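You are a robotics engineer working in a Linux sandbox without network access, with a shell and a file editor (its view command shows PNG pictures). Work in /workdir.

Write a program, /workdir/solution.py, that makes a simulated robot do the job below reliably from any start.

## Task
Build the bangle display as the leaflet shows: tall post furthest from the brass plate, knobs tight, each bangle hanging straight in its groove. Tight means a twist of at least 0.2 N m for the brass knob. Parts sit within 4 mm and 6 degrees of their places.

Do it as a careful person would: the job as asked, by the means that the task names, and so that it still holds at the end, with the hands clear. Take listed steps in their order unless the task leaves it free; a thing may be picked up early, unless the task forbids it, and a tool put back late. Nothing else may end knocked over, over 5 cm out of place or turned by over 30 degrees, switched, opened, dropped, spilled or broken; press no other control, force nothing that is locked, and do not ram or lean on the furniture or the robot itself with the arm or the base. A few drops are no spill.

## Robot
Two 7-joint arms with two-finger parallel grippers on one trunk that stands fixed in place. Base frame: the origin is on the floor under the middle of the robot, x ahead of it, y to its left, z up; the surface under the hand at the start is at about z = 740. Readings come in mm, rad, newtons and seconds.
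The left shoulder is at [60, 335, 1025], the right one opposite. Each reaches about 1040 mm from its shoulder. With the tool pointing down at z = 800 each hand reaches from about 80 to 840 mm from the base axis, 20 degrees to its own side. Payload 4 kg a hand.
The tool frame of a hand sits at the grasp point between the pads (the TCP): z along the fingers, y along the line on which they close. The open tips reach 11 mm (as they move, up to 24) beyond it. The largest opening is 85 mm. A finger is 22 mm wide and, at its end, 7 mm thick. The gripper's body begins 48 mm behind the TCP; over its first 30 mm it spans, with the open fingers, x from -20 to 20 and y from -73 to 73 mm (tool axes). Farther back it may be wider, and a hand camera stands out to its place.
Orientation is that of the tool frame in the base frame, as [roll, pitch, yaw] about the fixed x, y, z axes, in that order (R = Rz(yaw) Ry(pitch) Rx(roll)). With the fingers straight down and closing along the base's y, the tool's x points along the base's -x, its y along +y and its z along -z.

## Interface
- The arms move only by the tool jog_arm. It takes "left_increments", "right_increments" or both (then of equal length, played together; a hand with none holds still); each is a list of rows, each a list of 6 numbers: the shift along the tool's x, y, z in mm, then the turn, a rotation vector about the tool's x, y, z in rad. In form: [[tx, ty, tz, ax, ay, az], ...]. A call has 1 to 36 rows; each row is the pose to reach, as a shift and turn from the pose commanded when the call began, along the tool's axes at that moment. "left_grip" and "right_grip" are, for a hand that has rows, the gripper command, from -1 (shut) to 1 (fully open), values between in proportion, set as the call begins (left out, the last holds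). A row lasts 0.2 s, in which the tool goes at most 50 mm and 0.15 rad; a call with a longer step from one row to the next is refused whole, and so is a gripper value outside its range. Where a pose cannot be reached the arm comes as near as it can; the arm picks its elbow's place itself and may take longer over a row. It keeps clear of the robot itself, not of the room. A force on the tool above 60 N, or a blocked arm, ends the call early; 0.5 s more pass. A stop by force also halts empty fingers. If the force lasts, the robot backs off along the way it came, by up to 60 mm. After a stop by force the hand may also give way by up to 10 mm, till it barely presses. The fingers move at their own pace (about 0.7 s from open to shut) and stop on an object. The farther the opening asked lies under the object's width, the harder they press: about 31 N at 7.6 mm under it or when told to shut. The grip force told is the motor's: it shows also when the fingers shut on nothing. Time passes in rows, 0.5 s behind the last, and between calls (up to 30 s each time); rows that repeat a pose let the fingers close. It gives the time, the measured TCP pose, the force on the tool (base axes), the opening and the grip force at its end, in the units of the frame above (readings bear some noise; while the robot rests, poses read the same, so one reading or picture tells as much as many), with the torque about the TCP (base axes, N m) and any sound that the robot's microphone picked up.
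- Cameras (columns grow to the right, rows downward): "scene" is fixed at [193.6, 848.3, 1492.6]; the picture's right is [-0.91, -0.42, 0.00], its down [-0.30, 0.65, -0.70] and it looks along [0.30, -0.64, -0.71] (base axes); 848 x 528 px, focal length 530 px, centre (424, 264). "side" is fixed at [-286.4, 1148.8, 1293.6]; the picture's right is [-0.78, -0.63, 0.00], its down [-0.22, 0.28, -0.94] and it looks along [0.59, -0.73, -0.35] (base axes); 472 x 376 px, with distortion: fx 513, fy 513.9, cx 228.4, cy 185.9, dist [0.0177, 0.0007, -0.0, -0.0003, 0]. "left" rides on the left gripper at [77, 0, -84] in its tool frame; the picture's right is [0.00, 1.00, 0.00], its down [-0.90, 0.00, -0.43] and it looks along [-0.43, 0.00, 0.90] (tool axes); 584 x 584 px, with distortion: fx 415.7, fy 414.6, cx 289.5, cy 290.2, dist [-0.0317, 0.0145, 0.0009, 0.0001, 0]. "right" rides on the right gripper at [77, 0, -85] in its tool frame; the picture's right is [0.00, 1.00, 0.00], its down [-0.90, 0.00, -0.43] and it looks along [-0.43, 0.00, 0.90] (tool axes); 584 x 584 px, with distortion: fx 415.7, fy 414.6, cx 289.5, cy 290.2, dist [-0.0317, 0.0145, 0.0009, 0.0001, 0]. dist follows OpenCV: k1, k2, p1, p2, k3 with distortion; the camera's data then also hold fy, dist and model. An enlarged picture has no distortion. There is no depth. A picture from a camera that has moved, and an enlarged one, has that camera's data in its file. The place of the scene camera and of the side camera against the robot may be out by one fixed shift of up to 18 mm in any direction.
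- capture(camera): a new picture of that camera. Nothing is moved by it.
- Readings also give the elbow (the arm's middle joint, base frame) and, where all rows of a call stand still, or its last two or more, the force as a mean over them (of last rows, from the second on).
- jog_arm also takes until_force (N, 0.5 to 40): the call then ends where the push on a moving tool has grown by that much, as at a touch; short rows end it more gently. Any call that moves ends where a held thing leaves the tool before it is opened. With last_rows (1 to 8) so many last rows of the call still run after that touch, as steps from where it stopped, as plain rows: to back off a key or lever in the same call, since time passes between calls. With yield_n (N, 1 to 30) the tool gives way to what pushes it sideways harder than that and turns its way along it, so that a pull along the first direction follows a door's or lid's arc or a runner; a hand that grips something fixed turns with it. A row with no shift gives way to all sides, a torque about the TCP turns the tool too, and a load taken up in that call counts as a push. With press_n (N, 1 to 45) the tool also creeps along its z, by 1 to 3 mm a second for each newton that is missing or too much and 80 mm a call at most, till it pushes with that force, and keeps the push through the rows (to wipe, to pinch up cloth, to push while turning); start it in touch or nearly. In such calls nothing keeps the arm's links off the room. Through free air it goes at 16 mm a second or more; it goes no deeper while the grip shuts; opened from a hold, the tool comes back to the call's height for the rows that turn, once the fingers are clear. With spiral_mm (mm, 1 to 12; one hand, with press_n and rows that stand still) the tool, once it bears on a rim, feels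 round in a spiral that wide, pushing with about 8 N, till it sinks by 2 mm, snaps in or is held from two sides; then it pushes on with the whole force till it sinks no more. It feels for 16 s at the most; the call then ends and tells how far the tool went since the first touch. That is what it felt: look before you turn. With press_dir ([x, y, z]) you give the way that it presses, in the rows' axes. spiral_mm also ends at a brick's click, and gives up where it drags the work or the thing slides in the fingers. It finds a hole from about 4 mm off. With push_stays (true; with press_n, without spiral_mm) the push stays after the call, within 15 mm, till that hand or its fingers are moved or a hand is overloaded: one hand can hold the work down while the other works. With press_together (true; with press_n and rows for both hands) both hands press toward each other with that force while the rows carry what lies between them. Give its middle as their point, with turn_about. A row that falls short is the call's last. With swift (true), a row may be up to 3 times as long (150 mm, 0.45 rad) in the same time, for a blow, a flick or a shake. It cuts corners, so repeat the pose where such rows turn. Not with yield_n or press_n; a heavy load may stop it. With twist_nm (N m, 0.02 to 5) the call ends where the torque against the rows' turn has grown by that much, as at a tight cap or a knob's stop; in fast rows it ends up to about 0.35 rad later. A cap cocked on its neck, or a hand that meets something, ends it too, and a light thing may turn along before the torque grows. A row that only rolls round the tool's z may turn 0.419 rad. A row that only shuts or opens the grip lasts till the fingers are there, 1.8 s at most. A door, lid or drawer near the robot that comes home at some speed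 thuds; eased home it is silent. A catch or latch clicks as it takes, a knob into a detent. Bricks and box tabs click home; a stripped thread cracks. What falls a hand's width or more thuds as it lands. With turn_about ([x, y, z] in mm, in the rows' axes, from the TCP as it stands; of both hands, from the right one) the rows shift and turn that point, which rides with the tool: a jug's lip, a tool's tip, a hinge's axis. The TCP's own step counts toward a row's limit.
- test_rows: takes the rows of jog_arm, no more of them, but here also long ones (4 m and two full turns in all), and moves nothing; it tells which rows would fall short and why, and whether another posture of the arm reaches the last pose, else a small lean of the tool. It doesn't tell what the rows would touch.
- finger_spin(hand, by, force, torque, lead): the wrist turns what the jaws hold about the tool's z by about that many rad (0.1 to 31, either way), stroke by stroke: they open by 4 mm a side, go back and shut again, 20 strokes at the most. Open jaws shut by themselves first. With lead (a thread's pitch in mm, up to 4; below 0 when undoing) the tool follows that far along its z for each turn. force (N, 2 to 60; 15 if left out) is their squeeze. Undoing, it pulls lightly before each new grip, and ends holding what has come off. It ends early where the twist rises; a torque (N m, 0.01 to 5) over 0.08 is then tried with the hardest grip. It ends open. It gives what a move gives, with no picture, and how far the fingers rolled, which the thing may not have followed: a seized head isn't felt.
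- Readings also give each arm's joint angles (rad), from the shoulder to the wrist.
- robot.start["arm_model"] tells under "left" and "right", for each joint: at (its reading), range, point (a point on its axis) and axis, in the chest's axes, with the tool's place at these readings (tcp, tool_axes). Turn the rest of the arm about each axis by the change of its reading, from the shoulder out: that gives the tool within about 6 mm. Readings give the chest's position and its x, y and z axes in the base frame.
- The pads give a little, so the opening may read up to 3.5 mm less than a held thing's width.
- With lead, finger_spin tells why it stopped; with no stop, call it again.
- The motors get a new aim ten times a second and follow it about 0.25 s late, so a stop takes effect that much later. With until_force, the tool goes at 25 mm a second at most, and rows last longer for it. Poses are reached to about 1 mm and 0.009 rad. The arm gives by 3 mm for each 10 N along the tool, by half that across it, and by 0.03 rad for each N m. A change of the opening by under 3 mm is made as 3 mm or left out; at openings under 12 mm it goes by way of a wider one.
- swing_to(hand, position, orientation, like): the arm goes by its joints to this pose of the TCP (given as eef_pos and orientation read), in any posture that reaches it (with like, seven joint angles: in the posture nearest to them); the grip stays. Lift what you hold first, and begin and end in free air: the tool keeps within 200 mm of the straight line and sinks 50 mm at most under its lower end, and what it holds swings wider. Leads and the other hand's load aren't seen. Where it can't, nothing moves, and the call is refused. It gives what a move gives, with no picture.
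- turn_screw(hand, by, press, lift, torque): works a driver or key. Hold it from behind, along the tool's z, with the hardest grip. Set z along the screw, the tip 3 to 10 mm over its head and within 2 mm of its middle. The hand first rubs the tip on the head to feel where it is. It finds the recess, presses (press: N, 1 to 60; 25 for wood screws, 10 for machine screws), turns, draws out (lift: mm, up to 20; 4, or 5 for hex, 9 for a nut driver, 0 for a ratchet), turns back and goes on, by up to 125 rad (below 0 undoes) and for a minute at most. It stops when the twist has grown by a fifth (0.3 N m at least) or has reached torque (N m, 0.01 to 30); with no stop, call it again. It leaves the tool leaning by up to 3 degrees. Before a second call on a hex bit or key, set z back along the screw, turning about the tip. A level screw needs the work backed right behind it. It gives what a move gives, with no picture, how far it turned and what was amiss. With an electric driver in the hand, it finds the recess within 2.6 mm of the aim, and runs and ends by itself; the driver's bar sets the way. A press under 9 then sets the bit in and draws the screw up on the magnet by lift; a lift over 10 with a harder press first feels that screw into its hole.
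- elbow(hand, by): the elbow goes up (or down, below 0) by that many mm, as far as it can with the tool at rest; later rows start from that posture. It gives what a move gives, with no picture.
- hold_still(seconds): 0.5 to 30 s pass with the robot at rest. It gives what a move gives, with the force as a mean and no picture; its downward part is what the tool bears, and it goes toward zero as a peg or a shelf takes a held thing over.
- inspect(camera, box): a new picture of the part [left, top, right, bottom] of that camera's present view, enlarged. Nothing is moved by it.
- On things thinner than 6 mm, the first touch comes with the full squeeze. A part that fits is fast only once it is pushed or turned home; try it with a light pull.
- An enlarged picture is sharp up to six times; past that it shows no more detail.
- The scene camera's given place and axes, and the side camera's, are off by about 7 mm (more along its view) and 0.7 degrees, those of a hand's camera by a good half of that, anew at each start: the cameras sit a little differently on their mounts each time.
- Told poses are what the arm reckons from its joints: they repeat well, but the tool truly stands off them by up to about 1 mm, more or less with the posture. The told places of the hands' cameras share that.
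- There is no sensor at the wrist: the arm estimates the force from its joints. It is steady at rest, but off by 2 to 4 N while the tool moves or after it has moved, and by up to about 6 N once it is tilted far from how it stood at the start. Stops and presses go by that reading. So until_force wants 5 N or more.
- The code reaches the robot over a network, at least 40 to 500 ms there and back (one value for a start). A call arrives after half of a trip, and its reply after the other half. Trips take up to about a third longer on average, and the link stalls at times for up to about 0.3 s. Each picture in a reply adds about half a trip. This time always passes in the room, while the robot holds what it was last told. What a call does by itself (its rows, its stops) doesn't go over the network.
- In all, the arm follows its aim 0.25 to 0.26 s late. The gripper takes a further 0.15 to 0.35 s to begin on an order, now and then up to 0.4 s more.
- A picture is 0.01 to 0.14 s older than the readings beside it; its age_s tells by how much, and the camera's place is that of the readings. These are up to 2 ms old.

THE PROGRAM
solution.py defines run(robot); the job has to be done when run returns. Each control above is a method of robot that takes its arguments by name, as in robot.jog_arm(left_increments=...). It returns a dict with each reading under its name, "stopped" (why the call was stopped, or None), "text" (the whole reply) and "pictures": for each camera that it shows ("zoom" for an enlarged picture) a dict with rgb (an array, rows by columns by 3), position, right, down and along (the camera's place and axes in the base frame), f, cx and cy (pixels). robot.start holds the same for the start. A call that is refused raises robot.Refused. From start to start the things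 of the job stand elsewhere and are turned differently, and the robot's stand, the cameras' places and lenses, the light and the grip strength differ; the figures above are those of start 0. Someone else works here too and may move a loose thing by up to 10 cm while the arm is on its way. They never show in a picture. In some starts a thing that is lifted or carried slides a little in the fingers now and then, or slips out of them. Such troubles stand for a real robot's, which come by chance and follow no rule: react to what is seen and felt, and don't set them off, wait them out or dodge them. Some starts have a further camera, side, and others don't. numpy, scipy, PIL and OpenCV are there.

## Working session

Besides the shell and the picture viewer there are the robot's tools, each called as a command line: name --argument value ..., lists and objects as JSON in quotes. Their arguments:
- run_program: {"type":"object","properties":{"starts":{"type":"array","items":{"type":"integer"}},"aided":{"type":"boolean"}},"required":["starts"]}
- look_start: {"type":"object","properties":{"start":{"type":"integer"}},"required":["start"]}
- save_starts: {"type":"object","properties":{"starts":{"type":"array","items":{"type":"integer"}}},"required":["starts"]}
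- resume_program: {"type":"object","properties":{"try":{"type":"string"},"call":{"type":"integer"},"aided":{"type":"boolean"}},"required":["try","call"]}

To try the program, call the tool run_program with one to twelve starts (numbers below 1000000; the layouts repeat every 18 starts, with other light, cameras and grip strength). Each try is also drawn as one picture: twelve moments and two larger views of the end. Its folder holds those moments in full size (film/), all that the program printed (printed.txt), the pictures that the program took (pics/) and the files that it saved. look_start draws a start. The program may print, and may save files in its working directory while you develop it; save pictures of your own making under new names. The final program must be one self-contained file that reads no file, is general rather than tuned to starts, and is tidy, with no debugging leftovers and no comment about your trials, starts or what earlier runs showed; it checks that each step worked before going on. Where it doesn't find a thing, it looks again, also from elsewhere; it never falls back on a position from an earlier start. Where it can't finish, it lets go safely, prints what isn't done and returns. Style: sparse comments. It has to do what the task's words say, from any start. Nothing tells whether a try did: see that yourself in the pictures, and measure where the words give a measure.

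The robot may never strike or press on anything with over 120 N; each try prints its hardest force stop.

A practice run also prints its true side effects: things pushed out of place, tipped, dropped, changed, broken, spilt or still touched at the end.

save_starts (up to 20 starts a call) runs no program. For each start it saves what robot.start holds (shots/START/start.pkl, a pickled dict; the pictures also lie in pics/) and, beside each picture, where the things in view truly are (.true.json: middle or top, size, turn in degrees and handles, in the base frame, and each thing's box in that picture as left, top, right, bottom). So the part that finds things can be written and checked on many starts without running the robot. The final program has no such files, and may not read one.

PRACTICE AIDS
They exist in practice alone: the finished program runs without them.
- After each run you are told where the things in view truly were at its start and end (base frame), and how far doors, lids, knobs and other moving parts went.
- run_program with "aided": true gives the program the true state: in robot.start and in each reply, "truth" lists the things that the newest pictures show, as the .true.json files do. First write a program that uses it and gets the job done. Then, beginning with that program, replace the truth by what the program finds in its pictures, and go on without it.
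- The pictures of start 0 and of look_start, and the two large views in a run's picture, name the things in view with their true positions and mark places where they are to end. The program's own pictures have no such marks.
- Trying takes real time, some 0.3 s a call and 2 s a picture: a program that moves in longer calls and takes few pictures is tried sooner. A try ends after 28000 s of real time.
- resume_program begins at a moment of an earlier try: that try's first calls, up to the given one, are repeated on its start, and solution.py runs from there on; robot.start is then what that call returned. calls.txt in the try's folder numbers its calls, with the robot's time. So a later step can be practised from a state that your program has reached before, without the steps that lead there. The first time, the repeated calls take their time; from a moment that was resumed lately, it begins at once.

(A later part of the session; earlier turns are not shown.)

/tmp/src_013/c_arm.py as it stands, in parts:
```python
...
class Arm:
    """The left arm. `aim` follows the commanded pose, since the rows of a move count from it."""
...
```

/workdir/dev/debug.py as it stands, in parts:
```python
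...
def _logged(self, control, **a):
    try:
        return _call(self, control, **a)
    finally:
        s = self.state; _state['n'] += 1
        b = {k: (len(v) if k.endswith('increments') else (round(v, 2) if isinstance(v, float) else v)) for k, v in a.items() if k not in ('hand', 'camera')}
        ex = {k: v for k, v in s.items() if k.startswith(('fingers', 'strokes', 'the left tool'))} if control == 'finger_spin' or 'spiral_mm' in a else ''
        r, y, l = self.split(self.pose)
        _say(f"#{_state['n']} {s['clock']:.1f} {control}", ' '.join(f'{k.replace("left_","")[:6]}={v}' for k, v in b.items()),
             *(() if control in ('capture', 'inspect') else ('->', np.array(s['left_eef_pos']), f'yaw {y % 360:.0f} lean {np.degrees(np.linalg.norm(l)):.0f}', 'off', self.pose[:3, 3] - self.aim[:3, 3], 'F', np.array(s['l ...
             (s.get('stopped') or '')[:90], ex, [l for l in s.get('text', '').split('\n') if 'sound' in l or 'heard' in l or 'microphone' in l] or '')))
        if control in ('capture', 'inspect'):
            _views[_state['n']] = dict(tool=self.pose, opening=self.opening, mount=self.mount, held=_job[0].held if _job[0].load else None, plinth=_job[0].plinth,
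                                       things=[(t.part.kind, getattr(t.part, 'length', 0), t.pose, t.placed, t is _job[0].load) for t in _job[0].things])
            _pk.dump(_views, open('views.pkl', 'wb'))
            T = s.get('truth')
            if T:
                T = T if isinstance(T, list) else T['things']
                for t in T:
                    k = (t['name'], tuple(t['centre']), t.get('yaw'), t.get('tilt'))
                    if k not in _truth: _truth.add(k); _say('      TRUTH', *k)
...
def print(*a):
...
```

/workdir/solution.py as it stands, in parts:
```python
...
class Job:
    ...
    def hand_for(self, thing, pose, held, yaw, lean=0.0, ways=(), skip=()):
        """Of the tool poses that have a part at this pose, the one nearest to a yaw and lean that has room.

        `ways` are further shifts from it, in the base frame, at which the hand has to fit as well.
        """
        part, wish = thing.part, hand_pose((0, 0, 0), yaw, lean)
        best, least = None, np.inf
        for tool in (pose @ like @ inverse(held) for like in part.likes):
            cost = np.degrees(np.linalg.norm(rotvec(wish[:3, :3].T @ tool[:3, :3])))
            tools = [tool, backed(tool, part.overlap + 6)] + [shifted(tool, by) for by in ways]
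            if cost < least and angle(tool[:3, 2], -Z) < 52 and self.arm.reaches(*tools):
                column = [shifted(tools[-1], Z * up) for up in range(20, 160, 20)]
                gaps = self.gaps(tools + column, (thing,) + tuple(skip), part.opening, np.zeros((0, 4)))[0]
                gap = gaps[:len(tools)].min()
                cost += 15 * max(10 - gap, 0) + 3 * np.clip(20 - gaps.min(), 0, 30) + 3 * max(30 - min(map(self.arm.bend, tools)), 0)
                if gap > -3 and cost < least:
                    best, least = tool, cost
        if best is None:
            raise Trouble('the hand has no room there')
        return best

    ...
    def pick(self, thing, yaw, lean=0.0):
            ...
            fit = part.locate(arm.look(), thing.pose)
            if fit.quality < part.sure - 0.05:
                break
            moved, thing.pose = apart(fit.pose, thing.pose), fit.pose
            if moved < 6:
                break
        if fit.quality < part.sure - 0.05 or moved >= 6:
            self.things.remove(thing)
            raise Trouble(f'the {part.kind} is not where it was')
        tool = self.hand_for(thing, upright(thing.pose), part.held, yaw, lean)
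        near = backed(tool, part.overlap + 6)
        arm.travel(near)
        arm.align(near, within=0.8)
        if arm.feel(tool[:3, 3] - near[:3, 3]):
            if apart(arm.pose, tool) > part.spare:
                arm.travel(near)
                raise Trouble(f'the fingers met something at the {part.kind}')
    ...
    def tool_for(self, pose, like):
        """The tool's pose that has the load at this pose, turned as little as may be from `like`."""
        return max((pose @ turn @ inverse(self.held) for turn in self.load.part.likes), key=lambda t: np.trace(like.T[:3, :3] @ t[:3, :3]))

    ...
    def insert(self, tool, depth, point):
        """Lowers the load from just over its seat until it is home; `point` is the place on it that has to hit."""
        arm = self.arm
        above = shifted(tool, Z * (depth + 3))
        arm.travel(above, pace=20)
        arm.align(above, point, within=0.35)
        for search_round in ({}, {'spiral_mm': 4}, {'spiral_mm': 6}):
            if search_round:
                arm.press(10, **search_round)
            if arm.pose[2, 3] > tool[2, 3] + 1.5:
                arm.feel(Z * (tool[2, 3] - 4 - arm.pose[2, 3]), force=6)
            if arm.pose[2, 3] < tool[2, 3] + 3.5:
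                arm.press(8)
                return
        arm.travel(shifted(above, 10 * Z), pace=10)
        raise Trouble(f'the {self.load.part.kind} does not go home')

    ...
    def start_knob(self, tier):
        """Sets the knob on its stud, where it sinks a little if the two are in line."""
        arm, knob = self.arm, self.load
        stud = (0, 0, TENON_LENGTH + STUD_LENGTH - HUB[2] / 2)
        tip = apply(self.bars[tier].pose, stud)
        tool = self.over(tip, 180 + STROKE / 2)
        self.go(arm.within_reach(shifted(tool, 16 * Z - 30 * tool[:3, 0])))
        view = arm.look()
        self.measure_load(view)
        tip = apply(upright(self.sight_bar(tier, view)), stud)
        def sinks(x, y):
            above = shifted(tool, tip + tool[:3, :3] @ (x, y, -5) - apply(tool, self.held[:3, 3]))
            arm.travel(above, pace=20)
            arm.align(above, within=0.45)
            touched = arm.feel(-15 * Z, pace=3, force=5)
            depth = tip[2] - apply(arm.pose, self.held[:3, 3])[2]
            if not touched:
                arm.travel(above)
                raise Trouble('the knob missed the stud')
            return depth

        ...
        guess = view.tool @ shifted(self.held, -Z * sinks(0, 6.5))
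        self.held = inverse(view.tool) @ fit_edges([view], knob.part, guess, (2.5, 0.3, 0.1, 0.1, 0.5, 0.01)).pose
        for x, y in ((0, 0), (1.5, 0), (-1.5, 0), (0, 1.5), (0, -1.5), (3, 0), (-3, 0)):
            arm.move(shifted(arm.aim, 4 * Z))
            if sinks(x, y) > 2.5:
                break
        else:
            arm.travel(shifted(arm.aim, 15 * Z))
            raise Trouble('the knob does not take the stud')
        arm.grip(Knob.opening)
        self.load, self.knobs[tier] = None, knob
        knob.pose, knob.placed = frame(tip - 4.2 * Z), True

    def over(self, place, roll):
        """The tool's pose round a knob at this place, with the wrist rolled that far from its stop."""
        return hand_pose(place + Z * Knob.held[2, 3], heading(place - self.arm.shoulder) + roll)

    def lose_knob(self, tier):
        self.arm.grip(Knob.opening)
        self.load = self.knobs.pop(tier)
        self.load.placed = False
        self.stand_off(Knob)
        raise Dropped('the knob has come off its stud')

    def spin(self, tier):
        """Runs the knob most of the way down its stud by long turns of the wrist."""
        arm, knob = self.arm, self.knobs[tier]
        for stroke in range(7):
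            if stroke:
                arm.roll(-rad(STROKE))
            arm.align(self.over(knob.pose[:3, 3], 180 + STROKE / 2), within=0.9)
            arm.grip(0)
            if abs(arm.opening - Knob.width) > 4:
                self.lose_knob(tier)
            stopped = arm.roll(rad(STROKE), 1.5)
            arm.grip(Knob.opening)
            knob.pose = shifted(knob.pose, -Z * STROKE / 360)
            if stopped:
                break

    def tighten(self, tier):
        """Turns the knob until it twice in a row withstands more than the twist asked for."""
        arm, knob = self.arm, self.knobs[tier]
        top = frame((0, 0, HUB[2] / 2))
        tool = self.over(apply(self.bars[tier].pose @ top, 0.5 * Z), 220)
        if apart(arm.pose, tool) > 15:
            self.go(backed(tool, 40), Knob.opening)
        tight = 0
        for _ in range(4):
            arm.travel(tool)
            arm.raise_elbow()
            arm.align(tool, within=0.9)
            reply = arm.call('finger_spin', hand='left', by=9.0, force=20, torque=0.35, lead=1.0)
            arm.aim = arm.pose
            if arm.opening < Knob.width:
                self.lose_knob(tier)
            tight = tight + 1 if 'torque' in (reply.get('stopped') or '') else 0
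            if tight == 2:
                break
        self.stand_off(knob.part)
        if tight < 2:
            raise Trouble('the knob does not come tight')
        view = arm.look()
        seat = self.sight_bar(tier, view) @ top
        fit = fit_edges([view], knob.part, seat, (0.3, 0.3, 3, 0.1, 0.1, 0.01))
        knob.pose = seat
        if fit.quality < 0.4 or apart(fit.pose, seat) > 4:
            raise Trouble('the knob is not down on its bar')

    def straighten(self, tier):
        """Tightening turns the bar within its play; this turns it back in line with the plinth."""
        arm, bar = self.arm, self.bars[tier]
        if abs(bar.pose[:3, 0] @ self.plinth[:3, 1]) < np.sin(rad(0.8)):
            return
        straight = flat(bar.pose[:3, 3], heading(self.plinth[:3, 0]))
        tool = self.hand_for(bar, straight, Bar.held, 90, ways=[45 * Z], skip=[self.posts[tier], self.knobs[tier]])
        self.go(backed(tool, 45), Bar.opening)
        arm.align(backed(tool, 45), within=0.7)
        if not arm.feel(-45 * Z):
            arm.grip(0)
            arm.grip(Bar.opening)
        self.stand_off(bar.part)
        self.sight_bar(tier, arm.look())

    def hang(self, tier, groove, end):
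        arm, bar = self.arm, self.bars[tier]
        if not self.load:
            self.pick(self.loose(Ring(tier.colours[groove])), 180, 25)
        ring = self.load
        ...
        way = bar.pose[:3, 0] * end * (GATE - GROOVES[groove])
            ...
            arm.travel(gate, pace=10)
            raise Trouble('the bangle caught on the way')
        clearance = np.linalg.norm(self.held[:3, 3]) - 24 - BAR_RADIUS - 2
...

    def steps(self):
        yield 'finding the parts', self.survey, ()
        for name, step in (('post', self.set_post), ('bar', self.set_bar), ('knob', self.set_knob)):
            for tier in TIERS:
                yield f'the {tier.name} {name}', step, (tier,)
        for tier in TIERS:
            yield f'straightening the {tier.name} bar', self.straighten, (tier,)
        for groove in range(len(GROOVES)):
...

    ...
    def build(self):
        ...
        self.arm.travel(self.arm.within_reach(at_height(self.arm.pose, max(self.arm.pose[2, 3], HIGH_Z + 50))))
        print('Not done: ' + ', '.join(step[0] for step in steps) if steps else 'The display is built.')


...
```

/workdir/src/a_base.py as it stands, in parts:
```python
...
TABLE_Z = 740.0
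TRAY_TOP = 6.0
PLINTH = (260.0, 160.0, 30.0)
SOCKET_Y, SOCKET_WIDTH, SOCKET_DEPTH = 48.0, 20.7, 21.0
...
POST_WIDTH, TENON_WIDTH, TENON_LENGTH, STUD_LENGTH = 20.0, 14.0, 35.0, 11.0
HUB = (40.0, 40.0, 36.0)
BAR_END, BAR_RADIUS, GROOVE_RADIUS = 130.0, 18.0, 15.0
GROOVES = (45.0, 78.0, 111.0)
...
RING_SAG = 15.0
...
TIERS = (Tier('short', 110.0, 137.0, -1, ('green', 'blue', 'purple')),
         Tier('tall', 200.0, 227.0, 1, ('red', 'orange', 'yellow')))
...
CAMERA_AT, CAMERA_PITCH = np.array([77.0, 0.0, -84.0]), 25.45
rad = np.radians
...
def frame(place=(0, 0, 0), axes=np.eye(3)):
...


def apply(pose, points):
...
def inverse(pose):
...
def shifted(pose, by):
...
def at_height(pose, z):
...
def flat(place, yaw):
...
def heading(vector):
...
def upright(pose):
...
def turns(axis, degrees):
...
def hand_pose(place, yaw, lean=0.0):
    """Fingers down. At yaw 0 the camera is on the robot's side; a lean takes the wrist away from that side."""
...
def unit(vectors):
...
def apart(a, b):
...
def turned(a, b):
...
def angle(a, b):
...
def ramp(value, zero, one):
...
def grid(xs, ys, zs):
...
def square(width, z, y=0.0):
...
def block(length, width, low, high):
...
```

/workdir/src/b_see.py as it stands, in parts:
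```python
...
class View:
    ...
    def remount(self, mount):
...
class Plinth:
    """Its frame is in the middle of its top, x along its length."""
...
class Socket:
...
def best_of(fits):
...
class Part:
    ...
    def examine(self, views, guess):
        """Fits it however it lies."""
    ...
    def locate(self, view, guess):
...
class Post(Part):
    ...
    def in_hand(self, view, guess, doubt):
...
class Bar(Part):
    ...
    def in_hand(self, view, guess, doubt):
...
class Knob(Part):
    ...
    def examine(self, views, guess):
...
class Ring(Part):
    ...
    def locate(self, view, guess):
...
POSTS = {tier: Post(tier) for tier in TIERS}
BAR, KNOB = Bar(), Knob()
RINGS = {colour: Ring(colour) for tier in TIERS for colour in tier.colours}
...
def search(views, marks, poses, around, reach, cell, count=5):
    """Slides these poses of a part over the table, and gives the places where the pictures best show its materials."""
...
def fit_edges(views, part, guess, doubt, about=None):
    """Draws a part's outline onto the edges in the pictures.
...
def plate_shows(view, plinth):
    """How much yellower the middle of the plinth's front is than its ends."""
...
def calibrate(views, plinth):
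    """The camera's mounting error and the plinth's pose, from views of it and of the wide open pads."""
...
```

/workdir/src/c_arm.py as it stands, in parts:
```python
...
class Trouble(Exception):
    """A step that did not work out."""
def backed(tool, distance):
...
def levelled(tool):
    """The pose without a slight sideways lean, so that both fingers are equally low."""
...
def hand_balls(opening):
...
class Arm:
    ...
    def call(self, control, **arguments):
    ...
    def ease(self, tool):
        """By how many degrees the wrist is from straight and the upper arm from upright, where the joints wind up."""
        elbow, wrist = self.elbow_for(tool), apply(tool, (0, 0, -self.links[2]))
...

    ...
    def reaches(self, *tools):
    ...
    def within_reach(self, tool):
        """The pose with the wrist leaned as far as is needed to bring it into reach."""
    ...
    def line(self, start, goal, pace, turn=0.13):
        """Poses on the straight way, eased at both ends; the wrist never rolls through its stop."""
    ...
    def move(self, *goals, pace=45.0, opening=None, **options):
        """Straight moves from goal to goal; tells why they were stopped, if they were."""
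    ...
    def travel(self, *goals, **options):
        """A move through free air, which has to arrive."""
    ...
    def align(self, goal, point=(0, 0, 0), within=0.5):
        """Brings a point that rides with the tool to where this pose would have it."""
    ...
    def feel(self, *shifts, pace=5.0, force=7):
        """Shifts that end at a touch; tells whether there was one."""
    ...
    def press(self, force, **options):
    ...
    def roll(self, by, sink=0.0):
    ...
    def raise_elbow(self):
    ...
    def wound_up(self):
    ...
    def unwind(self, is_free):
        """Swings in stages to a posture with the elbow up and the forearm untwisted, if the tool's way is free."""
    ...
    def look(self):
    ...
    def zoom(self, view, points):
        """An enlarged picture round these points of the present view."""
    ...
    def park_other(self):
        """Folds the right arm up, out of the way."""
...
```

```bash
cd /workdir; cat > src/d_job.py <<'EOF'
# ---------------------------------------------------------------- getting about

HIGH_Z = TABLE_Z + 280
LOW_Z = TABLE_Z + 50
STEEPEST = 58.0
NOTHING = np.zeros((0, 4))


class Thing:
    """A part and where it is believed to be.

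    slot: its place on the display, once it is there. views: the pictures that it was found in, if it lies astray.
    """

    def __init__(self, part, pose, views=()):
        self.part, self.pose, self.views, self.slot = part, pose, list(views), None

    @property
    def middle(self):
        return apply(self.pose, self.part.centre)


def viewpoint(target, distance, yaw, lean):
    """The tool's pose at which the camera looks straight at a point."""
    tool = hand_pose((0, 0, 0), yaw, lean)
    along = np.array([-np.sin(rad(CAMERA_PITCH)), 0, np.cos(rad(CAMERA_PITCH))])
    return shifted(tool, np.asarray(target) - apply(tool, CAMERA_AT + distance * along))


def carried(pose, spheres):
    return np.c_[apply(pose, spheres[:, :3]), spheres[:, 3]]


class Workspace:
    """The things on the table, and the hand's ways among them."""

    def __init__(self, robot):
        self.arm = Arm(robot)
        self.plinth, self.shifty = frame(), False
        self.things = []
        self.load = self.grip = None
        self.balked = []

    @property
    def held(self):
        return self.grip.held

    def at(self, *slot):
        return next((thing for thing in self.things if thing.slot == slot), None)

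    def loose(self, part):
        return [thing for thing in self.things if thing.part is part and not thing.slot and thing is not self.load]

    def missing(self, part):
        return part.count - sum(thing.part is part for thing in self.things)

    def floor(self):
        """The height that the hand keeps over whatever may stand about unknown."""
        if any(map(self.missing, POSTS.values())):
            return HIGH_Z
        tops = [carried(thing.pose, thing.part.balls)[:, 2].max() + 25 for thing in self.things if thing.slot and self.shifty]
        return max([LOW_Z + 20 * bool(self.load)] + tops)

    def gaps(self, tools, skip=(), opening=None, load=None):
        """At each pose, the least gap from the hand and its load to other things, and their lowest point."""
        if load is None:
            load = carried(self.held, self.load.part.balls) if self.load else NOTHING
        mine = np.vstack([hand_balls(self.arm.opening if opening is None else opening), load])
        others = np.vstack([carried(thing.pose, thing.part.balls) for thing in self.things
                            if thing is not self.load and thing not in skip] + [carried(self.plinth, Plinth.balls)])
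        rows = []
        for tool in tools:
            centres = apply(tool, mine[:, :3])
            rows.append(((cdist(centres, others[:, :3]) - mine[:, 3:] - others[:, 3]).min(), (centres[:, 2] - mine[:, 3]).min()))
        return np.array(rows).T

    def is_free(self, tools):
        gap, lowest = self.gaps(tools, opening=85)
        return gap.min() > 25 and lowest.min() > max(self.floor(), TABLE_Z + 120)

    def route(self, goal, opening=None):
        """The shortest way to a pose that keeps clear of things: straight, or out, up, across, down and in."""
        arm = self.arm
        start, opening, floor = arm.aim, max(arm.opening, opening or 0), self.floor()
        end_gaps, end_heights = self.gaps([start, goal], opening=opening)
        tightest = min(4, end_gaps.min() - 2)
        legs = {}

        def toll(a, b):
            key = a.tobytes() + b.tobytes()
            if key not in legs:
                path = arm.line(a, b, 14, 0.1)
                gap, lowest = self.gaps(path, opening=opening)
                near = cdist([tool[:2, 3] for tool in path], [start[:2, 3], goal[:2, 3]]) < 20
                under = np.where(near, np.minimum(end_heights, floor), floor).min(1) - lowest
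                fails = gap.min() < tightest or under.max() > 5 or not arm.reaches(*path[-1::-3][a is start:])
                legs[key] = np.inf if fails else (np.maximum(25 - gap, 0) ** 2 + np.maximum(under + 15, 0) ** 2 * ~near.any(1)).sum()
            return legs[key]

        def outward(tool):
            away = unit((tool[:3, 3] - self.plinth[:3, 3]) * (1, 1, 0))
            return [tool] + [shifted(tool, away * by) for by in (30, 70)]

        low, high = sorted((start[2, 3], goal[2, 3]))
        routes = [[start, goal]]
        for z in np.r_[low, np.arange(high, max(high + 1, HIGH_Z + 260), 20)]:
            ups, downs = ([(end, arm.within_reach(at_height(end, z))) for end in outward(tool)] for tool in (start, goal))
            routes += [[start, *up, goal] for up in ups] + [[start, *down[::-1], goal] for down in downs]
            routes += [[start, *up, *down[::-1], goal] for up in ups for down in downs]
        routes = [[(a, b) for a, b in zip(stops, stops[1:]) if abs(a - b).max() > 0.01] for stops in routes]
        best, least = None, np.inf
        for length, index in sorted((sum(apart(a, b) + 30 for a, b in route), index) for index, route in enumerate(routes)):
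            cost = length
            for a, b in routes[index]:
                if cost < least:
                    cost += toll(a, b)
            if cost < least:
                best, least = [b for _, b in routes[index]] or [goal], cost
        if best is None:
            raise Trouble('there is no clear way for the hand')
        return best

    def go(self, goal, opening=None):
        if self.arm.wound_up():
            self.rise(HIGH_Z + 120)
            self.arm.unwind(self.is_free)
        self.arm.travel(*self.route(goal, opening), opening=opening)
        self.arm.raise_elbow()

    def rise(self, height=HIGH_Z + 50):
        arm = self.arm
        if arm.pose[2, 3] < height - 5:
            arm.travel(*self.route(arm.within_reach(at_height(arm.pose, height))))

    def overlook(self, target, distance, yaw, lean):
        """A picture of a place from the pose nearest to the one asked for that is free and in easy reach."""
        for turn, tilt, farther in sorted(grid((0, -20, 20, -45, 45, -90, 90), range(-30, 31, 10), range(-60, 241, 30)),
                                          key=lambda c: abs(c) @ (0.5, 1, 0.3) - 0.01 * c[2]):
            tool = viewpoint(target, distance + farther, yaw + turn, lean + tilt)
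            if self.arm.reaches(tool) and self.arm.ease(tool) > 18 and self.is_free([tool]):
                self.go(tool)
                return self.arm.look()
        raise Trouble('the place cannot be looked at')

    def hand_for(self, thing, pose, grip, yaw, lean=0.0, ways=(), skip=()):
        """Of the tool poses that have a part at this pose, the one nearest to a yaw and lean that has room, with its cost.

        `ways` are further shifts from it, in the base frame, at which the hand has to fit as well.
        """
        arm, wish = self.arm, hand_pose((0, 0, 0), yaw, lean)
        ground = carried(pose, thing.part.balls)
        ground = (ground[:, 2] - ground[:, 3]).min()
        least, best = np.inf, None
        for tool in (pose @ like @ inverse(grip.held) for like in thing.part.likes):
            if angle(tool[:3, 2], -Z) > STEEPEST or tool[0, 2] < -0.45:
                continue
            cost = turned(wish, tool) + sum(200 * ramp(turned(tool, other), 80, 0) for other in self.balked if apart(tool, other) < 30)
            tools = [tool, backed(tool, grip.overlap + 6)] + [shifted(tool, by) for by in ways]
            if cost < least and arm.reaches(*tools):
                column = [shifted(tools[-1], Z * up) for up in range(20, 160, 20)]
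                gaps, lowest = self.gaps(tools + column, (thing, *skip), grip.opening, NOTHING)
                gap = gaps[:len(tools)].min()
                cost += 15 * max(10 - gap, 0) + 3 * np.clip(20 - gaps.min(), 0, 30) + 3 * max(30 - min(map(arm.ease, tools)), 0)
                if gap > -3 and lowest[0] > ground - 3 and cost < least:
                    least, best = cost, tool
        return least, best


# ---------------------------------------------------------------- keeping track of things

class Lookout(Workspace):
    """Finds the parts, and finds them again when they have been moved or dropped."""

    def __init__(self, robot):
        super().__init__(robot)
        self.whereabouts, self.astray = {}, []

    def places(self, first):
        """Where to look for a loose part: where it is expected, then round that, then all over the table."""
        table = grid((380, 600), (520, 280, 40, -200), [TABLE_Z])
        return [np.r_[first[:2], TABLE_Z]] + sorted(table, key=lambda place: np.linalg.norm(place[:2] - first[:2]))

    def without(self, view, things):
        for thing in things:
            view = view.without(view.tool @ self.held if thing is self.load else thing.pose, thing.part.hulls, 3 if thing.slot else 6)
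        return view

    def without_display(self, view, but=()):
        view = self.without(view, [thing for thing in self.things if thing.slot and thing not in but])
        return view.without(view.tool @ self.held, self.load.part.hulls) if self.load else view

    def find_plinth(self, place, reach):
        view = self.overlook(place, 500, heading(place - self.arm.shoulder) + 35, -5)
        return view, search([view], Plinth.marks, Plinth.rests, place, reach, 5, 1)[0]

    def survey(self):
        """Finds the plinth and its plate, learns how the camera sits on the hand, and finds the parts beside it."""
        arm = self.arm
        arm.travel(at_height(arm.pose, max(arm.pose[2, 3], HIGH_Z + 50)), opening=85)
        for y in (150, -50, 350):
            view, found = self.find_plinth(np.array([480, y, TABLE_Z]), 300)
            if found.quality > 0.85:
                break
        else:
            raise Trouble('the plinth is not in sight')
        middle = found.pose[:3, 3]
        views = [view] + [self.overlook(middle, 370, yaw, lean) for yaw, lean in ((30, -10), (190, 15), (100, 0))]
        plinth = fit_edges([view], Plinth(), found.pose, (6, 6, 6, 0.1, 0.1, 3)).pose
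        mount, fit = calibrate(views, at_height(upright(plinth), middle[2]))
        if fit.quality < 0.55:
            raise Trouble('the pictures of the plinth do not agree')
        arm.mount = mount
        for view in views:
            view.remount(mount)
        self.plinth = self.face_plate(views, fit.pose)
        self.find_supply(views)

    def face_plate(self, views, plinth):
        """Turns the plinth's frame so that the brass plate is at -y."""
        sides = [plinth @ turn for turn in turns(Z, (0, 180))]
        for _ in range(2):
            for side in sides:
                if max(plate_shows(view, side) for view in views) > 0.1:
                    return side
            sides.sort(key=lambda side: -side[0, 1])
            views = [self.overlook(apply(side, (0, -PLINTH[1] / 2, -15)), 380, heading(side[:3, 1]), -15) for side in sides]
        raise Trouble('the brass plate is not in sight')

    def find_supply(self, views):
        """The tall post is looked for first, since it could pass for the short one."""
        posts = [POSTS[tier] for tier in TIERS[::-1]]
        for place in self.places(self.plinth[:3, 3] + (-40, 240, 0)):
            views = views[-4:] + [self.overlook(place + 60 * Z, 430, yaw, 10) for yaw in (80, 150)]
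            for post in posts:
                self.note(views, post, place)
            if not any(map(self.missing, posts)):
                break
        else:
            raise Trouble('a post is not in sight')
        rack = np.mean([self.loose(post)[0].middle for post in posts], axis=0)
        for part in (BAR, KNOB):
            self.whereabouts[part] = rack
            self.note(views[-2:-1], part, rack)
        self.whereabouts.update({ring: self.plinth[:3, 3] + (-30, -300, 0) for ring in RINGS.values()})

    def note(self, views, part, around, stray=False):
        """Enters the loose parts of one kind that the pictures show round a place, as supplied or however they lie."""
        seen = [self.without_display(view) for view in views]
        if stray or isinstance(part, Post):
            others = [thing for kind in (*POSTS.values(), *(BAR, KNOB) * stray) if kind is not part for thing in self.loose(kind)]
            seen = [self.without(view, others) for view in seen]
        if stray:
            guesses = [guess for poses in part.strays for guess in search(seen, part.stray_marks, poses, around, 220, part.cell)]
            fits = [part.examine(seen, guess.pose) for guess in guesses if guess.quality > part.faint]
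        else:
            if isinstance(part, Post):
                seen = [view.without(self.plinth, Plinth.hulls) for view in seen]
            guesses = search(seen, part.marks, part.rests, around, 260, part.cell)
            fits = [part.spot(seen, guess.pose) for guess in guesses if guess.quality > part.plain]
        known, kept = self.loose(part), []
        found = [Thing(part, fit.pose, seen * stray) for fit in sorted(fits, key=lambda fit: -fit.quality) if fit.quality > part.sure]
        for thing in found + known:
            if len(kept) < len(known) + self.missing(part) and all(np.linalg.norm(thing.middle - k.middle) > 22 for k in kept):
                kept.append(thing)
        self.things = [thing for thing in self.things if thing not in known] + kept

    def scan_box(self, place):
        """Enters the bangles that stand in their box, from a picture that has it in its middle."""
        for _ in range(2):
            view = self.overlook(place, 380, 180, 30)
            for ring in RINGS.values():
                self.note([view], ring, place)
            boxed = [thing.middle for ring in RINGS.values() for thing in self.loose(ring) if not thing.views]
            if not boxed or np.linalg.norm((np.median(boxed, axis=0) - place)[:2]) < 110:
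                return
            place = np.r_[np.median(boxed, axis=0)[:2], TABLE_Z]

    def rummage(self, part, place):
        """Looks for a missing part round a place, and brings its neighbours up to date."""
        place, missing = np.r_[place[:2], TABLE_Z], self.missing(part)
        self.rise()
        if isinstance(part, Ring):
            self.scan_box(place)
            if self.missing(part) < missing:
                return
        views = [self.overlook(place + 30 * Z, 400, yaw, 5) for yaw in (200, 90)]
        for kind in (*(POSTS[tier] for tier in TIERS[::-1]), BAR, KNOB):
            if kind is not part and any(np.linalg.norm((thing.middle - place)[:2]) < 220 and not thing.views for thing in self.loose(kind)):
                self.note(views, kind, place)
        for kind in (POSTS[tier] for tier in TIERS[::-1]):
            if kind is not part and self.missing(kind):
                self.note(views, kind, place, stray=True)
        self.note(views, part, place, stray=True)

    def find(self, part):
        """A loose part of this kind, one that lies astray before others; it is looked for if none is known."""
        for place in [] if self.loose(part) else self.places(self.whereabouts[part]):
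            self.rummage(part, place)
            if self.loose(part):
                break
        if not self.loose(part):
            raise Trouble(f'no {part.kind} is in sight')
        return min(self.loose(part), key=lambda thing: (not thing.views, apart(thing.pose, self.plinth)))

    def lose(self, thing):
        """Strikes a thing from the list; it will be looked for where it was last."""
        self.things.remove(thing)
        self.whereabouts[thing.part] = thing.middle
        self.astray.append(thing.part)

    def relocate(self):
        """Finds the plinth anew, and takes what stands on it to have gone along."""
        self.shifty = True
        self.rise()
        view, found = self.find_plinth(self.plinth[:3, 3], 130)
        views = [view, self.overlook(found.pose[:3, 3], 450, 170, 10)]
        fit = fit_edges(views, Plinth(), found.pose, (4, 4, 0.3, 0.01, 0.01, 2))
        self.shifty = False
        if fit.quality > 0.5:
            plinth = min((fit.pose @ turn for turn in turns(Z, (0, 180))), key=lambda pose: turned(pose, self.plinth))
            if apart(plinth, self.plinth) > 2 or turned(plinth, self.plinth) > 1:
                for thing in self.things:
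                    if thing.slot:
                        thing.pose = plinth @ inverse(self.plinth) @ thing.pose
                self.plinth = plinth
EOF
cat > src/e_job.py <<'EOF'
# ---------------------------------------------------------------- taking and letting go

class Handler(Lookout):
    """Takes parts however they lie, and brings them into a grip in which they can be fitted."""

    def __init__(self, robot):
        super().__init__(robot)
        self.tray = []

    def threaded(self, thing, pose):
        """Whether a bangle at this pose is round one of the bars."""
        places = [apply(inverse(bar.pose), pose[:3, 3]) for bar in self.things if bar.part is BAR and bar.slot]
        return isinstance(thing.part, Ring) and any(abs(x) < BAR_END and np.hypot(y, z) < 25 for x, y, z in places)

    def lift_for(self, thing):
        return Z * (10 if self.threaded(thing, thing.pose) else 40 if thing.views else thing.part.lift)

    def grips_for(self, thing, yaw, lean):
        """The cost, the grip and the tool's pose of the best way to take a thing."""
        options = []
        for rank, grip in enumerate(thing.part.grips if thing.views else thing.part.grips[:1]):
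            cost, tool = self.hand_for(thing, thing.pose, grip, yaw, lean, [self.lift_for(thing)])
            options.append((cost + 150 * rank, grip, tool))
        return min(options, key=lambda option: option[0])

    def aim_at(self, thing, yaw, lean):
        _, grip, tool = self.grips_for(thing, yaw, lean)
        if tool is None:
            self.lose(thing)
            raise Trouble(f'the hand has no room at the {thing.part.kind}')
        return grip, levelled(tool)

    def pick(self, thing, yaw, lean):
        arm, part = self.arm, thing.part
        grip, tool = self.aim_at(thing, yaw, lean)
        for _ in range(3):
            self.go(arm.within_reach(backed(tool, grip.standoff)), grip.opening)
            view = arm.look()
            fit = part.examine(thing.views + [self.without_display(view)], thing.pose) if thing.views else part.locate(view, thing.pose)
            if fit.quality < part.sure - 0.1:
                break
            thing.pose, before = fit.pose, tool
            grip, tool = self.aim_at(thing, yaw, lean)
            if apart(tool, before) < 7 and turned(tool, before) < 25:
                return self.take(thing, grip, tool)
        self.lose(thing)
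        raise Trouble(f'the {part.kind} is not where it was')

    def take(self, thing, grip, tool):
        arm, kind = self.arm, thing.part.kind
        near = backed(tool, grip.overlap + (20 if thing.views else 6))
        arm.travel(near, opening=grip.opening)
        arm.align(near, within=0.8)
        if arm.feel(tool[:3, 3] - near[:3, 3]):
            if apart(arm.pose, tool) > grip.spare:
                self.balked.append(tool)
                self.lose(thing)
                arm.travel(near)
                raise Trouble(f'the fingers met something at the {kind}')
            arm.move(backed(arm.aim, 1.5))
        arm.grip(0)
        if abs(arm.opening - grip.width) > 3:
            self.lose(thing)
            arm.grip(grip.opening)
            arm.travel(near)
            raise Trouble(f'the fingers missed the {kind}')
        if thing.part is BAR:
            self.tray.append(np.r_[thing.middle[:2], TABLE_Z + TRAY_TOP])
        lift = self.lift_for(thing)
        arm.holding, self.load = arm.opening, thing
        self.grip = grip._replace(held=shifted(grip.held, apply(inverse(arm.pose), tool[:3, 3]) * (1, 0, 1)))
        arm.travel(shifted(arm.aim, lift), pace=20)

    def fetch(self, part, yaw, lean=0.0):
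        for _ in range(4):
            if self.load and (self.load.part is not part or not self.grip.final):
                self.put_down()
            if not self.load:
                self.pick(self.find(part), yaw, lean)
            if self.grip.final:
                return self.load
        raise Trouble(f'the {part.kind} cannot be brought into a good grip')

    def put_down(self):
        """Lays the load on the plinth or on the bars' tray, so that it can be taken in a better grip."""
        thing, part = self.load, self.load.part
        least, best = np.inf, None
        for spot in list(apply(self.plinth, grid((-90, 90), (-35, 35), [0]))) + self.tray[:2]:
            for yaw in range(0, 360, 20):
                poses = [flat(spot, yaw) @ lay for lay in part.lays]
                cost, tool = min(((cost + 300 * rank, tool) for rank, (cost, tool) in enumerate(
                    self.hand_for(thing, pose, self.grip, 180, ways=[50 * Z]) for pose in poses)), key=lambda option: option[0])
                if cost < least and self.gaps([tool])[0][0] > 0:
                    cost += min(self.grips_for(Thing(part, poses[0], [None]), 180, 0)[0], 1000)
                    if cost < least:
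                        least, best = cost, tool
        if best is None:
            raise Trouble(f'there is no room to put the {part.kind} down')
        self.go(shifted(best, 40 * Z))
        self.arm.feel(-55 * Z, force=6)
        self.release()
        self.stand_off(self.grip)
        self.recover()

    def release(self):
        """Opens the hand; what was in it will have to be looked for."""
        thing, self.load = self.load, None
        thing.pose = self.arm.pose @ self.held
        self.lose(thing)
        self.arm.grip(self.grip.opening)

    def recover(self):
        if self.load and not self.arm.holding:
            self.release()
        while self.astray:
            part = self.astray.pop(0)
            self.rummage(part, self.whereabouts[part])

    def measure_load(self, view, doubt=1.0):
        """Sees how the part really sits in the fingers, where it may have slid down or swung."""
        part = self.load.part
        fit = part.in_hand(view, view.tool @ self.held, doubt)
        if fit.quality < 0.72:
            other = best_of(part.in_hand(view, shifted(view.tool @ turn @ self.held, -Z * drop), max(doubt, 1.0))
                            for turn in turns(Y, range(-24, 25, 12)) for drop in range(-8, 25, 8))
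            fit = other if other.quality > fit.quality + 0.1 else fit
        if fit.quality < 0.35:
            raise Trouble(f'the {part.kind} cannot be made out in the hand')
        self.grip = self.grip._replace(held=inverse(view.tool) @ fit.pose)
        return fit.pose

    def room_for(self, pose, yaw, lean=0.0, ways=(), skip=()):
        """A pose of the tool that has the load at this pose."""
        tool = self.hand_for(self.load, pose, self.grip, yaw, lean, ways, skip)[1]
        if tool is None:
            raise Trouble('the hand has no room there')
        return tool

    def tool_for(self, pose, like):
        """The tool's pose that has the load at this pose, turned as little as may be from `like`."""
        return min((pose @ turn @ inverse(self.held) for turn in self.load.part.likes), key=lambda tool: turned(tool, like))

    def let_go(self, pose, *slot):
        self.arm.grip(self.grip.opening)
        self.load.pose, self.load.slot, self.load = pose, slot, None

    def stand_off(self, grip):
        arm = self.arm
        clear, off = backed(arm.aim, grip.overlap + 6), backed(arm.aim, grip.standoff)
        arm.travel(*([off] if arm.reaches(off) else [clear, arm.within_reach(off)]), pace=25)

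    def insert(self, tool, depth):
        """Lowers the load from over its seat until it is home."""
        arm, start = self.arm, self.arm.aim
        above = shifted(tool, Z * (depth + 3))
        if not arm.feel(above[:3, 3] - start[:3, 3]):
            arm.align(above, self.held[:3, 3], within=0.35)
            for feeling in ({}, {'spiral_mm': 4}, {'spiral_mm': 6}):
                if feeling:
                    arm.press(10, **feeling)
                if arm.pose[2, 3] > tool[2, 3] + 1.5:
                    arm.feel(Z * (tool[2, 3] - 4 - arm.pose[2, 3]), force=6)
                if arm.pose[2, 3] < tool[2, 3] + 3.5:
                    return arm.press(8)
        arm.travel(at_height(arm.aim, start[2, 3]), pace=10)
        raise Trouble(f'the {self.load.part.kind} does not go home')


# ---------------------------------------------------------------- the display

GATE = BAR_END + 28
STROKE = 270.0
TRIES = 6
ENDS = {1: 'right', -1: 'left'}

Step = namedtuple('Step', 'name slot action arguments')


class Job(Handler):
    def __init__(self, robot):
        super().__init__(robot)
        self.done, self.tight = set(), set()

    def seated(self, thing, view):
        """Whether a picture shows a part at its place on the display."""
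        fit = thing.part.fit([view], thing.pose, thing.part.play)
        if fit.quality < thing.part.seen or apart(fit.pose, thing.pose) > thing.part.tolerance or turned(fit.pose, thing.pose) > 5:
            return False
        thing.pose = thing.pose if isinstance(thing.part, Ring) else fit.pose
        return True

    def verify(self, thing):
        """Makes sure that a part is at its place; if it isn't, it counts as loose again."""
        if self.seated(thing, self.without(self.arm.look(), [self.load] * bool(self.load))):
            return
        self.relocate()
        for yaw in (170, 90):
            if self.seated(thing, self.without(self.overlook(thing.middle, 240, yaw, 15), [self.load] * bool(self.load))):
                return
        self.lose(thing)
        raise Trouble(f'the {thing.part.kind} is not at its place')

    def sight(self, thing, view, doubt):
        """Takes a fresh sighting of a part of the display; a poor one calls its step into doubt."""
        below = [other for other in self.things if other.middle[2] < thing.middle[2] - 40]
        fit = thing.part.fit([self.without_display(view, [thing] + below)], thing.pose, doubt)
        if fit.quality < 0.4 or apart(fit.pose, thing.pose) > 8:
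            self.done.discard(thing.slot)
            raise Trouble(f'the {thing.part.kind} is not where it was')
        thing.pose = fit.pose
        return fit.pose

    def sight_bar(self, tier, view):
        return self.sight(self.at(tier, 'bar'), view, (2.5, 2.5, 0.5, 0.1, 0.4, 1.5))

    def set_post(self, tier):
        arm = self.arm
        if not self.at(tier, 'post'):
            self.fetch(POSTS[tier], 90)
            mouth = frame((0, tier.side * SOCKET_Y, 0))
            tool = self.room_for(shifted(self.plinth @ mouth, -Z * SOCKET_DEPTH), 90, ways=[60 * Z])
            self.go(shifted(tool, Z * (SOCKET_DEPTH + 35) - 22 * unit(tool[:3, 0] * (1, 1, 0))))
            view = arm.look()
            pose = self.measure_load(view, 1.5)
            fit = fit_edges([self.without_display(view)], Plinth(), self.plinth, (3, 3, 0.3, 0.01, 0.01, 1))
            if fit.quality < 0.4 or apart(fit.pose, self.plinth) > 8:
                self.relocate()
                raise Trouble('the plinth is not where it was')
            self.plinth, socket = fit.pose, fit.pose @ mouth
            close = arm.zoom(view, np.vstack([apply(socket, square(SOCKET_WIDTH + 6, 0)), apply(pose, block(26, 26, -2, 25))]))
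            self.measure_load(close, 0.6)
            fit = fit_edges([self.without_display(close)], Socket(), socket, (1, 1, 0.05, 0.01, 0.01, 0.1))
            seat = shifted(fit.pose if fit.quality > 0.5 else socket, -Z * SOCKET_DEPTH)
            tool = self.tool_for(seat, tool)
            arm.travel(shifted(tool, Z * (SOCKET_DEPTH + 25)), pace=20)
            self.insert(tool, SOCKET_DEPTH)
            self.let_go(seat, tier, 'post')
            self.stand_off(self.grip)
        self.verify(self.at(tier, 'post'))

    def set_bar(self, tier):
        arm, post = self.arm, self.at(tier, 'post')
        if not self.at(tier, 'bar'):
            self.fetch(BAR, 180)
            on_post, over = frame((0, 0, tier.length + HUB[2] / 2)), Z * (TENON_LENGTH + STUD_LENGTH + 10)
            tool = self.room_for(post.pose @ on_post, 90, ways=[over], skip=[post])
            aside = -50 * np.sign(tool[0, 1]) * tool[:3, 1] - 20 * tool[:3, 0]
            self.go(shifted(tool, over + aside))
            view = arm.look()
            self.measure_load(view)
            seat = self.sight(post, view, (1, 1, 0.3, 0.6, 0.6, 1)) @ on_post
            tool = self.tool_for(seat, tool)
            arm.travel(shifted(tool, over + aside), shifted(tool, over))
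            self.insert(tool, TENON_LENGTH)
            self.let_go(seat, tier, 'bar')
            self.stand_off(self.grip)
        self.verify(self.at(tier, 'bar'))

    def set_knob(self, tier):
        if not self.at(tier, 'knob'):
            self.fetch(KNOB, 180)
            self.start_knob(tier)
            self.spin(self.at(tier, 'knob'))
        self.tighten(tier)

    def over(self, place, roll):
        """The tool's pose round a knob at this place, with the wrist rolled that far from its stop."""
        return hand_pose(place + Z * KNOB.grips[0].held[2, 3], heading(place - self.arm.shoulder) + roll)

    def start_knob(self, tier):
        """Sets the knob on its stud, where it sinks a little if the two are in line."""
        arm = self.arm
        stud = (0, 0, TENON_LENGTH + STUD_LENGTH - HUB[2] / 2)
        tip = apply(self.at(tier, 'bar').pose, stud)
        tool = self.over(tip, 180 + STROKE / 2)
        self.go(arm.within_reach(shifted(tool, 16 * Z - 30 * tool[:3, 0])))
        view = arm.look()
        self.measure_load(view)
        tip = apply(upright(self.sight_bar(tier, view)), stud)

        def sinks(x, y):
            above = shifted(tool, tip + tool[:3, :3] @ (x, y, -5) - apply(tool, self.held[:3, 3]))
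            arm.travel(above, pace=20)
            arm.align(above, within=0.45)
            if not arm.feel(-15 * Z, pace=3, force=5):
                arm.travel(above)
                raise Trouble('the knob missed the stud')
            return tip[2] - apply(arm.pose, self.held[:3, 3])[2]

        # A touch beside the hole tells how deep the knob sits in the fingers, which the picture leaves in doubt.
        fit = KNOB.fit([view], view.tool @ shifted(self.held, -Z * sinks(0, 6.5)), (2.5, 0.3, 0.1, 0.1, 0.5, 0.01))
        self.grip = self.grip._replace(held=inverse(view.tool) @ fit.pose)
        for x, y in ((0, 0), (1.5, 0), (-1.5, 0), (0, 1.5), (0, -1.5), (3, 0), (-3, 0)):
            arm.move(shifted(arm.aim, 4 * Z))
            if sinks(x, y) > 2.5:
                return self.let_go(frame(tip - 4.2 * Z), tier, 'knob')
        arm.travel(shifted(arm.aim, 15 * Z))
        raise Trouble('the knob does not take the stud')

    def lose_knob(self, knob):
        self.lose(knob)
        self.arm.grip(KNOB.grips[0].opening)
        self.stand_off(KNOB.grips[0])
        raise Trouble('the knob has come off its stud')

    def spin(self, knob):
        """Runs the knob most of the way down its stud by long turns of the wrist."""
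        arm, grip = self.arm, KNOB.grips[0]
        for stroke in range(7):
            if stroke:
                arm.roll(-rad(STROKE))
            arm.align(self.over(knob.pose[:3, 3], 180 + STROKE / 2), within=0.9)
            arm.grip(0)
            if abs(arm.opening - grip.width) > 4:
                self.lose_knob(knob)
            stopped = arm.roll(rad(STROKE), 1.5)
            arm.grip(grip.opening)
            knob.pose = shifted(knob.pose, -Z * STROKE / 360)
            if stopped:
                break

    def tighten(self, tier):
        """Turns the knob until it twice in a row withstands more than the twist asked for."""
        arm, knob, grip = self.arm, self.at(tier, 'knob'), KNOB.grips[0]
        top = frame((0, 0, HUB[2] / 2))
        tool = self.over(apply(self.at(tier, 'bar').pose @ top, 0.5 * Z), 220)
        if apart(arm.pose, tool) > 15:
            self.go(backed(tool, 40), grip.opening)
        tight = 0
        for _ in range(8):
            arm.travel(tool)
            arm.raise_elbow()
            arm.align(tool, within=0.9)
            reply = arm.call('finger_spin', hand='left', by=9.0, force=20, torque=0.35, lead=1.0)
            arm.aim = arm.pose
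            if arm.opening < grip.width:
                self.lose_knob(knob)
            tight = tight + 1 if 'torque' in (reply.get('stopped') or '') else 0
            if tight == 2:
                break
        self.stand_off(grip)
        if tight < 2:
            raise Trouble('the knob does not come tight')
        view = arm.look()
        knob.pose = self.sight_bar(tier, view) @ top
        if not self.seated(knob, view):
            raise Trouble('the knob is not down on its bar')

    def straighten(self, tier):
        """Tightening turns the bar within its play; this turns it back in line with the plinth."""
        arm, bar, grip = self.arm, self.at(tier, 'bar'), BAR.grips[0]
        straight = flat(bar.pose[:3, 3], heading(self.plinth[:3, 0]))
        tool = self.hand_for(bar, straight, grip, 90, ways=[45 * Z], skip=[self.at(tier, 'post'), self.at(tier, 'knob')])[1]
        if tool is None or abs(bar.pose[:3, 0] @ self.plinth[:3, 1]) < np.sin(rad(0.8)):
            return
        self.go(backed(tool, 45), grip.opening)
        arm.align(backed(tool, 45), within=0.7)
        if not arm.feel(-45 * Z):
            arm.grip(0)
            arm.grip(grip.opening)
        self.stand_off(grip)
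        self.sight_bar(tier, arm.look())

    def hang(self, tier, groove, end):
        arm, bar = self.arm, self.at(tier, 'bar')
        if not self.at(tier, groove, end):
            ring = self.fetch(RINGS[tier.colours[groove]], 180, 25)
            on_axis = frame((end * GROOVES[groove], 0, 0))
            if not self.threaded(ring, arm.pose @ self.held):
                self.go_to_gate(tier, on_axis, frame((end * GATE, 0, 0)))
            start, tool = arm.aim, self.tool_for(bar.pose @ on_axis, arm.aim)
            if self.threaded(ring, arm.pose @ self.held):
                arm.travel(frame(start[:3, 3], tool[:3, :3]), pace=10)
            if arm.feel(tool[:3, 3] - start[:3, 3], force=8):
                arm.travel(start, pace=10)
                raise Trouble('the bangle caught on the way')
            lower = [shifted(tool, -Z * by) for by in np.arange(RING_SAG - 1)]
            free = self.gaps(lower, [t for t in self.things if t is not bar], self.grip.opening, NOTHING)[0] > 1.4
            low = lower[max(free.sum() - 1, 0)]
            arm.travel(low, pace=8)
            arm.align(low, self.held[:3, 3], within=0.8)
            self.let_go(bar.pose @ on_axis @ frame(-Z * RING_SAG), tier, groove, end)
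            self.stand_off(self.grip)
        self.verify(self.at(tier, groove, end))

    def go_to_gate(self, tier, on_axis, gate):
        """Brings the bangle in line with its bar, just off the bar's end."""
        arm, bar = self.arm, self.at(tier, 'bar')
        way = bar.pose[:3, :3] @ (gate - on_axis)[:3, 3]
        tool = self.room_for(bar.pose @ on_axis, 180, 15, [way / 2, way, way + 60 * Z], [bar, self.at(tier, 'post'), self.at(tier, 'knob')])
        self.go(shifted(tool, way + 60 * Z))
        view = arm.look()
        self.measure_load(view)
        if angle(view.pose[:3, 2], -Z) < 50:
            self.sight_bar(tier, view)
        arm.travel(self.tool_for(bar.pose @ gate, tool))

    def look_over(self):
        """Looks at the finished display; a bangle that seems out of place is seen to again."""
        views = [self.overlook(apply(self.plinth, (x, 0, 140)), 300, 180, 20) for x in (-70, 70)]
        for thing in self.things:
            if isinstance(thing.part, Ring) and not any(self.seated(thing, view) for view in views):
                self.done.discard(thing.slot)

    def steps(self):
        yield Step('finding the parts', 'survey', self.survey, ())
        for name, action in (('post', self.set_post), ('bar', self.set_bar), ('knob', self.set_knob)):
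            for tier in TIERS:
                yield Step(f'the {tier.name} {name}', (tier, name), action, (tier,))
        for tier in TIERS:
            yield Step(f'straightening the {tier.name} bar', (tier, 'straight'), self.straighten, (tier,))
        for groove in range(len(GROOVES)):
            for tier in TIERS:
                for end, side in ENDS.items():
                    yield Step(f'the {tier.colours[groove]} bangle at the {side}', (tier, groove, end), self.hang, (tier, groove, end))
        yield Step('the last look', 'look', self.look_over, ())

    def attempt(self, step, failures):
        try:
            self.recover()
            if self.load and failures == 3 and not self.threaded(self.load, self.arm.pose @ self.held):
                self.put_down()
            step.action(*step.arguments)
        except Trouble as trouble:
            print(f'{step.name}: {trouble}')
            return False
        self.done.add(step.slot)
        return True

    def leave(self):
        """Lays down what the hand still holds, and takes the hand clear."""
        try:
            if self.arm.holding and not self.threaded(self.load, self.arm.pose @ self.held):
                self.put_down()
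        except Trouble as trouble:
            print(trouble)
        try:
            if self.load:
                self.release()
                self.stand_off(self.grip)
            self.rise()
        except Trouble as trouble:
            print(trouble)

    def build(self):
        steps, failures = list(self.steps()), Counter()
        self.arm.park_other()
        while True:
            due = [step for step in steps if step.slot not in self.done]
            if not due or failures[due[0].name] == TRIES:
                break
            failures[due[0].name] += not self.attempt(due[0], failures[due[0].name])
        self.leave()
        print('Not done: ' + ', '.join(step.name for step in due) if due else 'The display is built.')


def run(robot):
    Job(robot).build()
EOF
```

```text
(no output)
```

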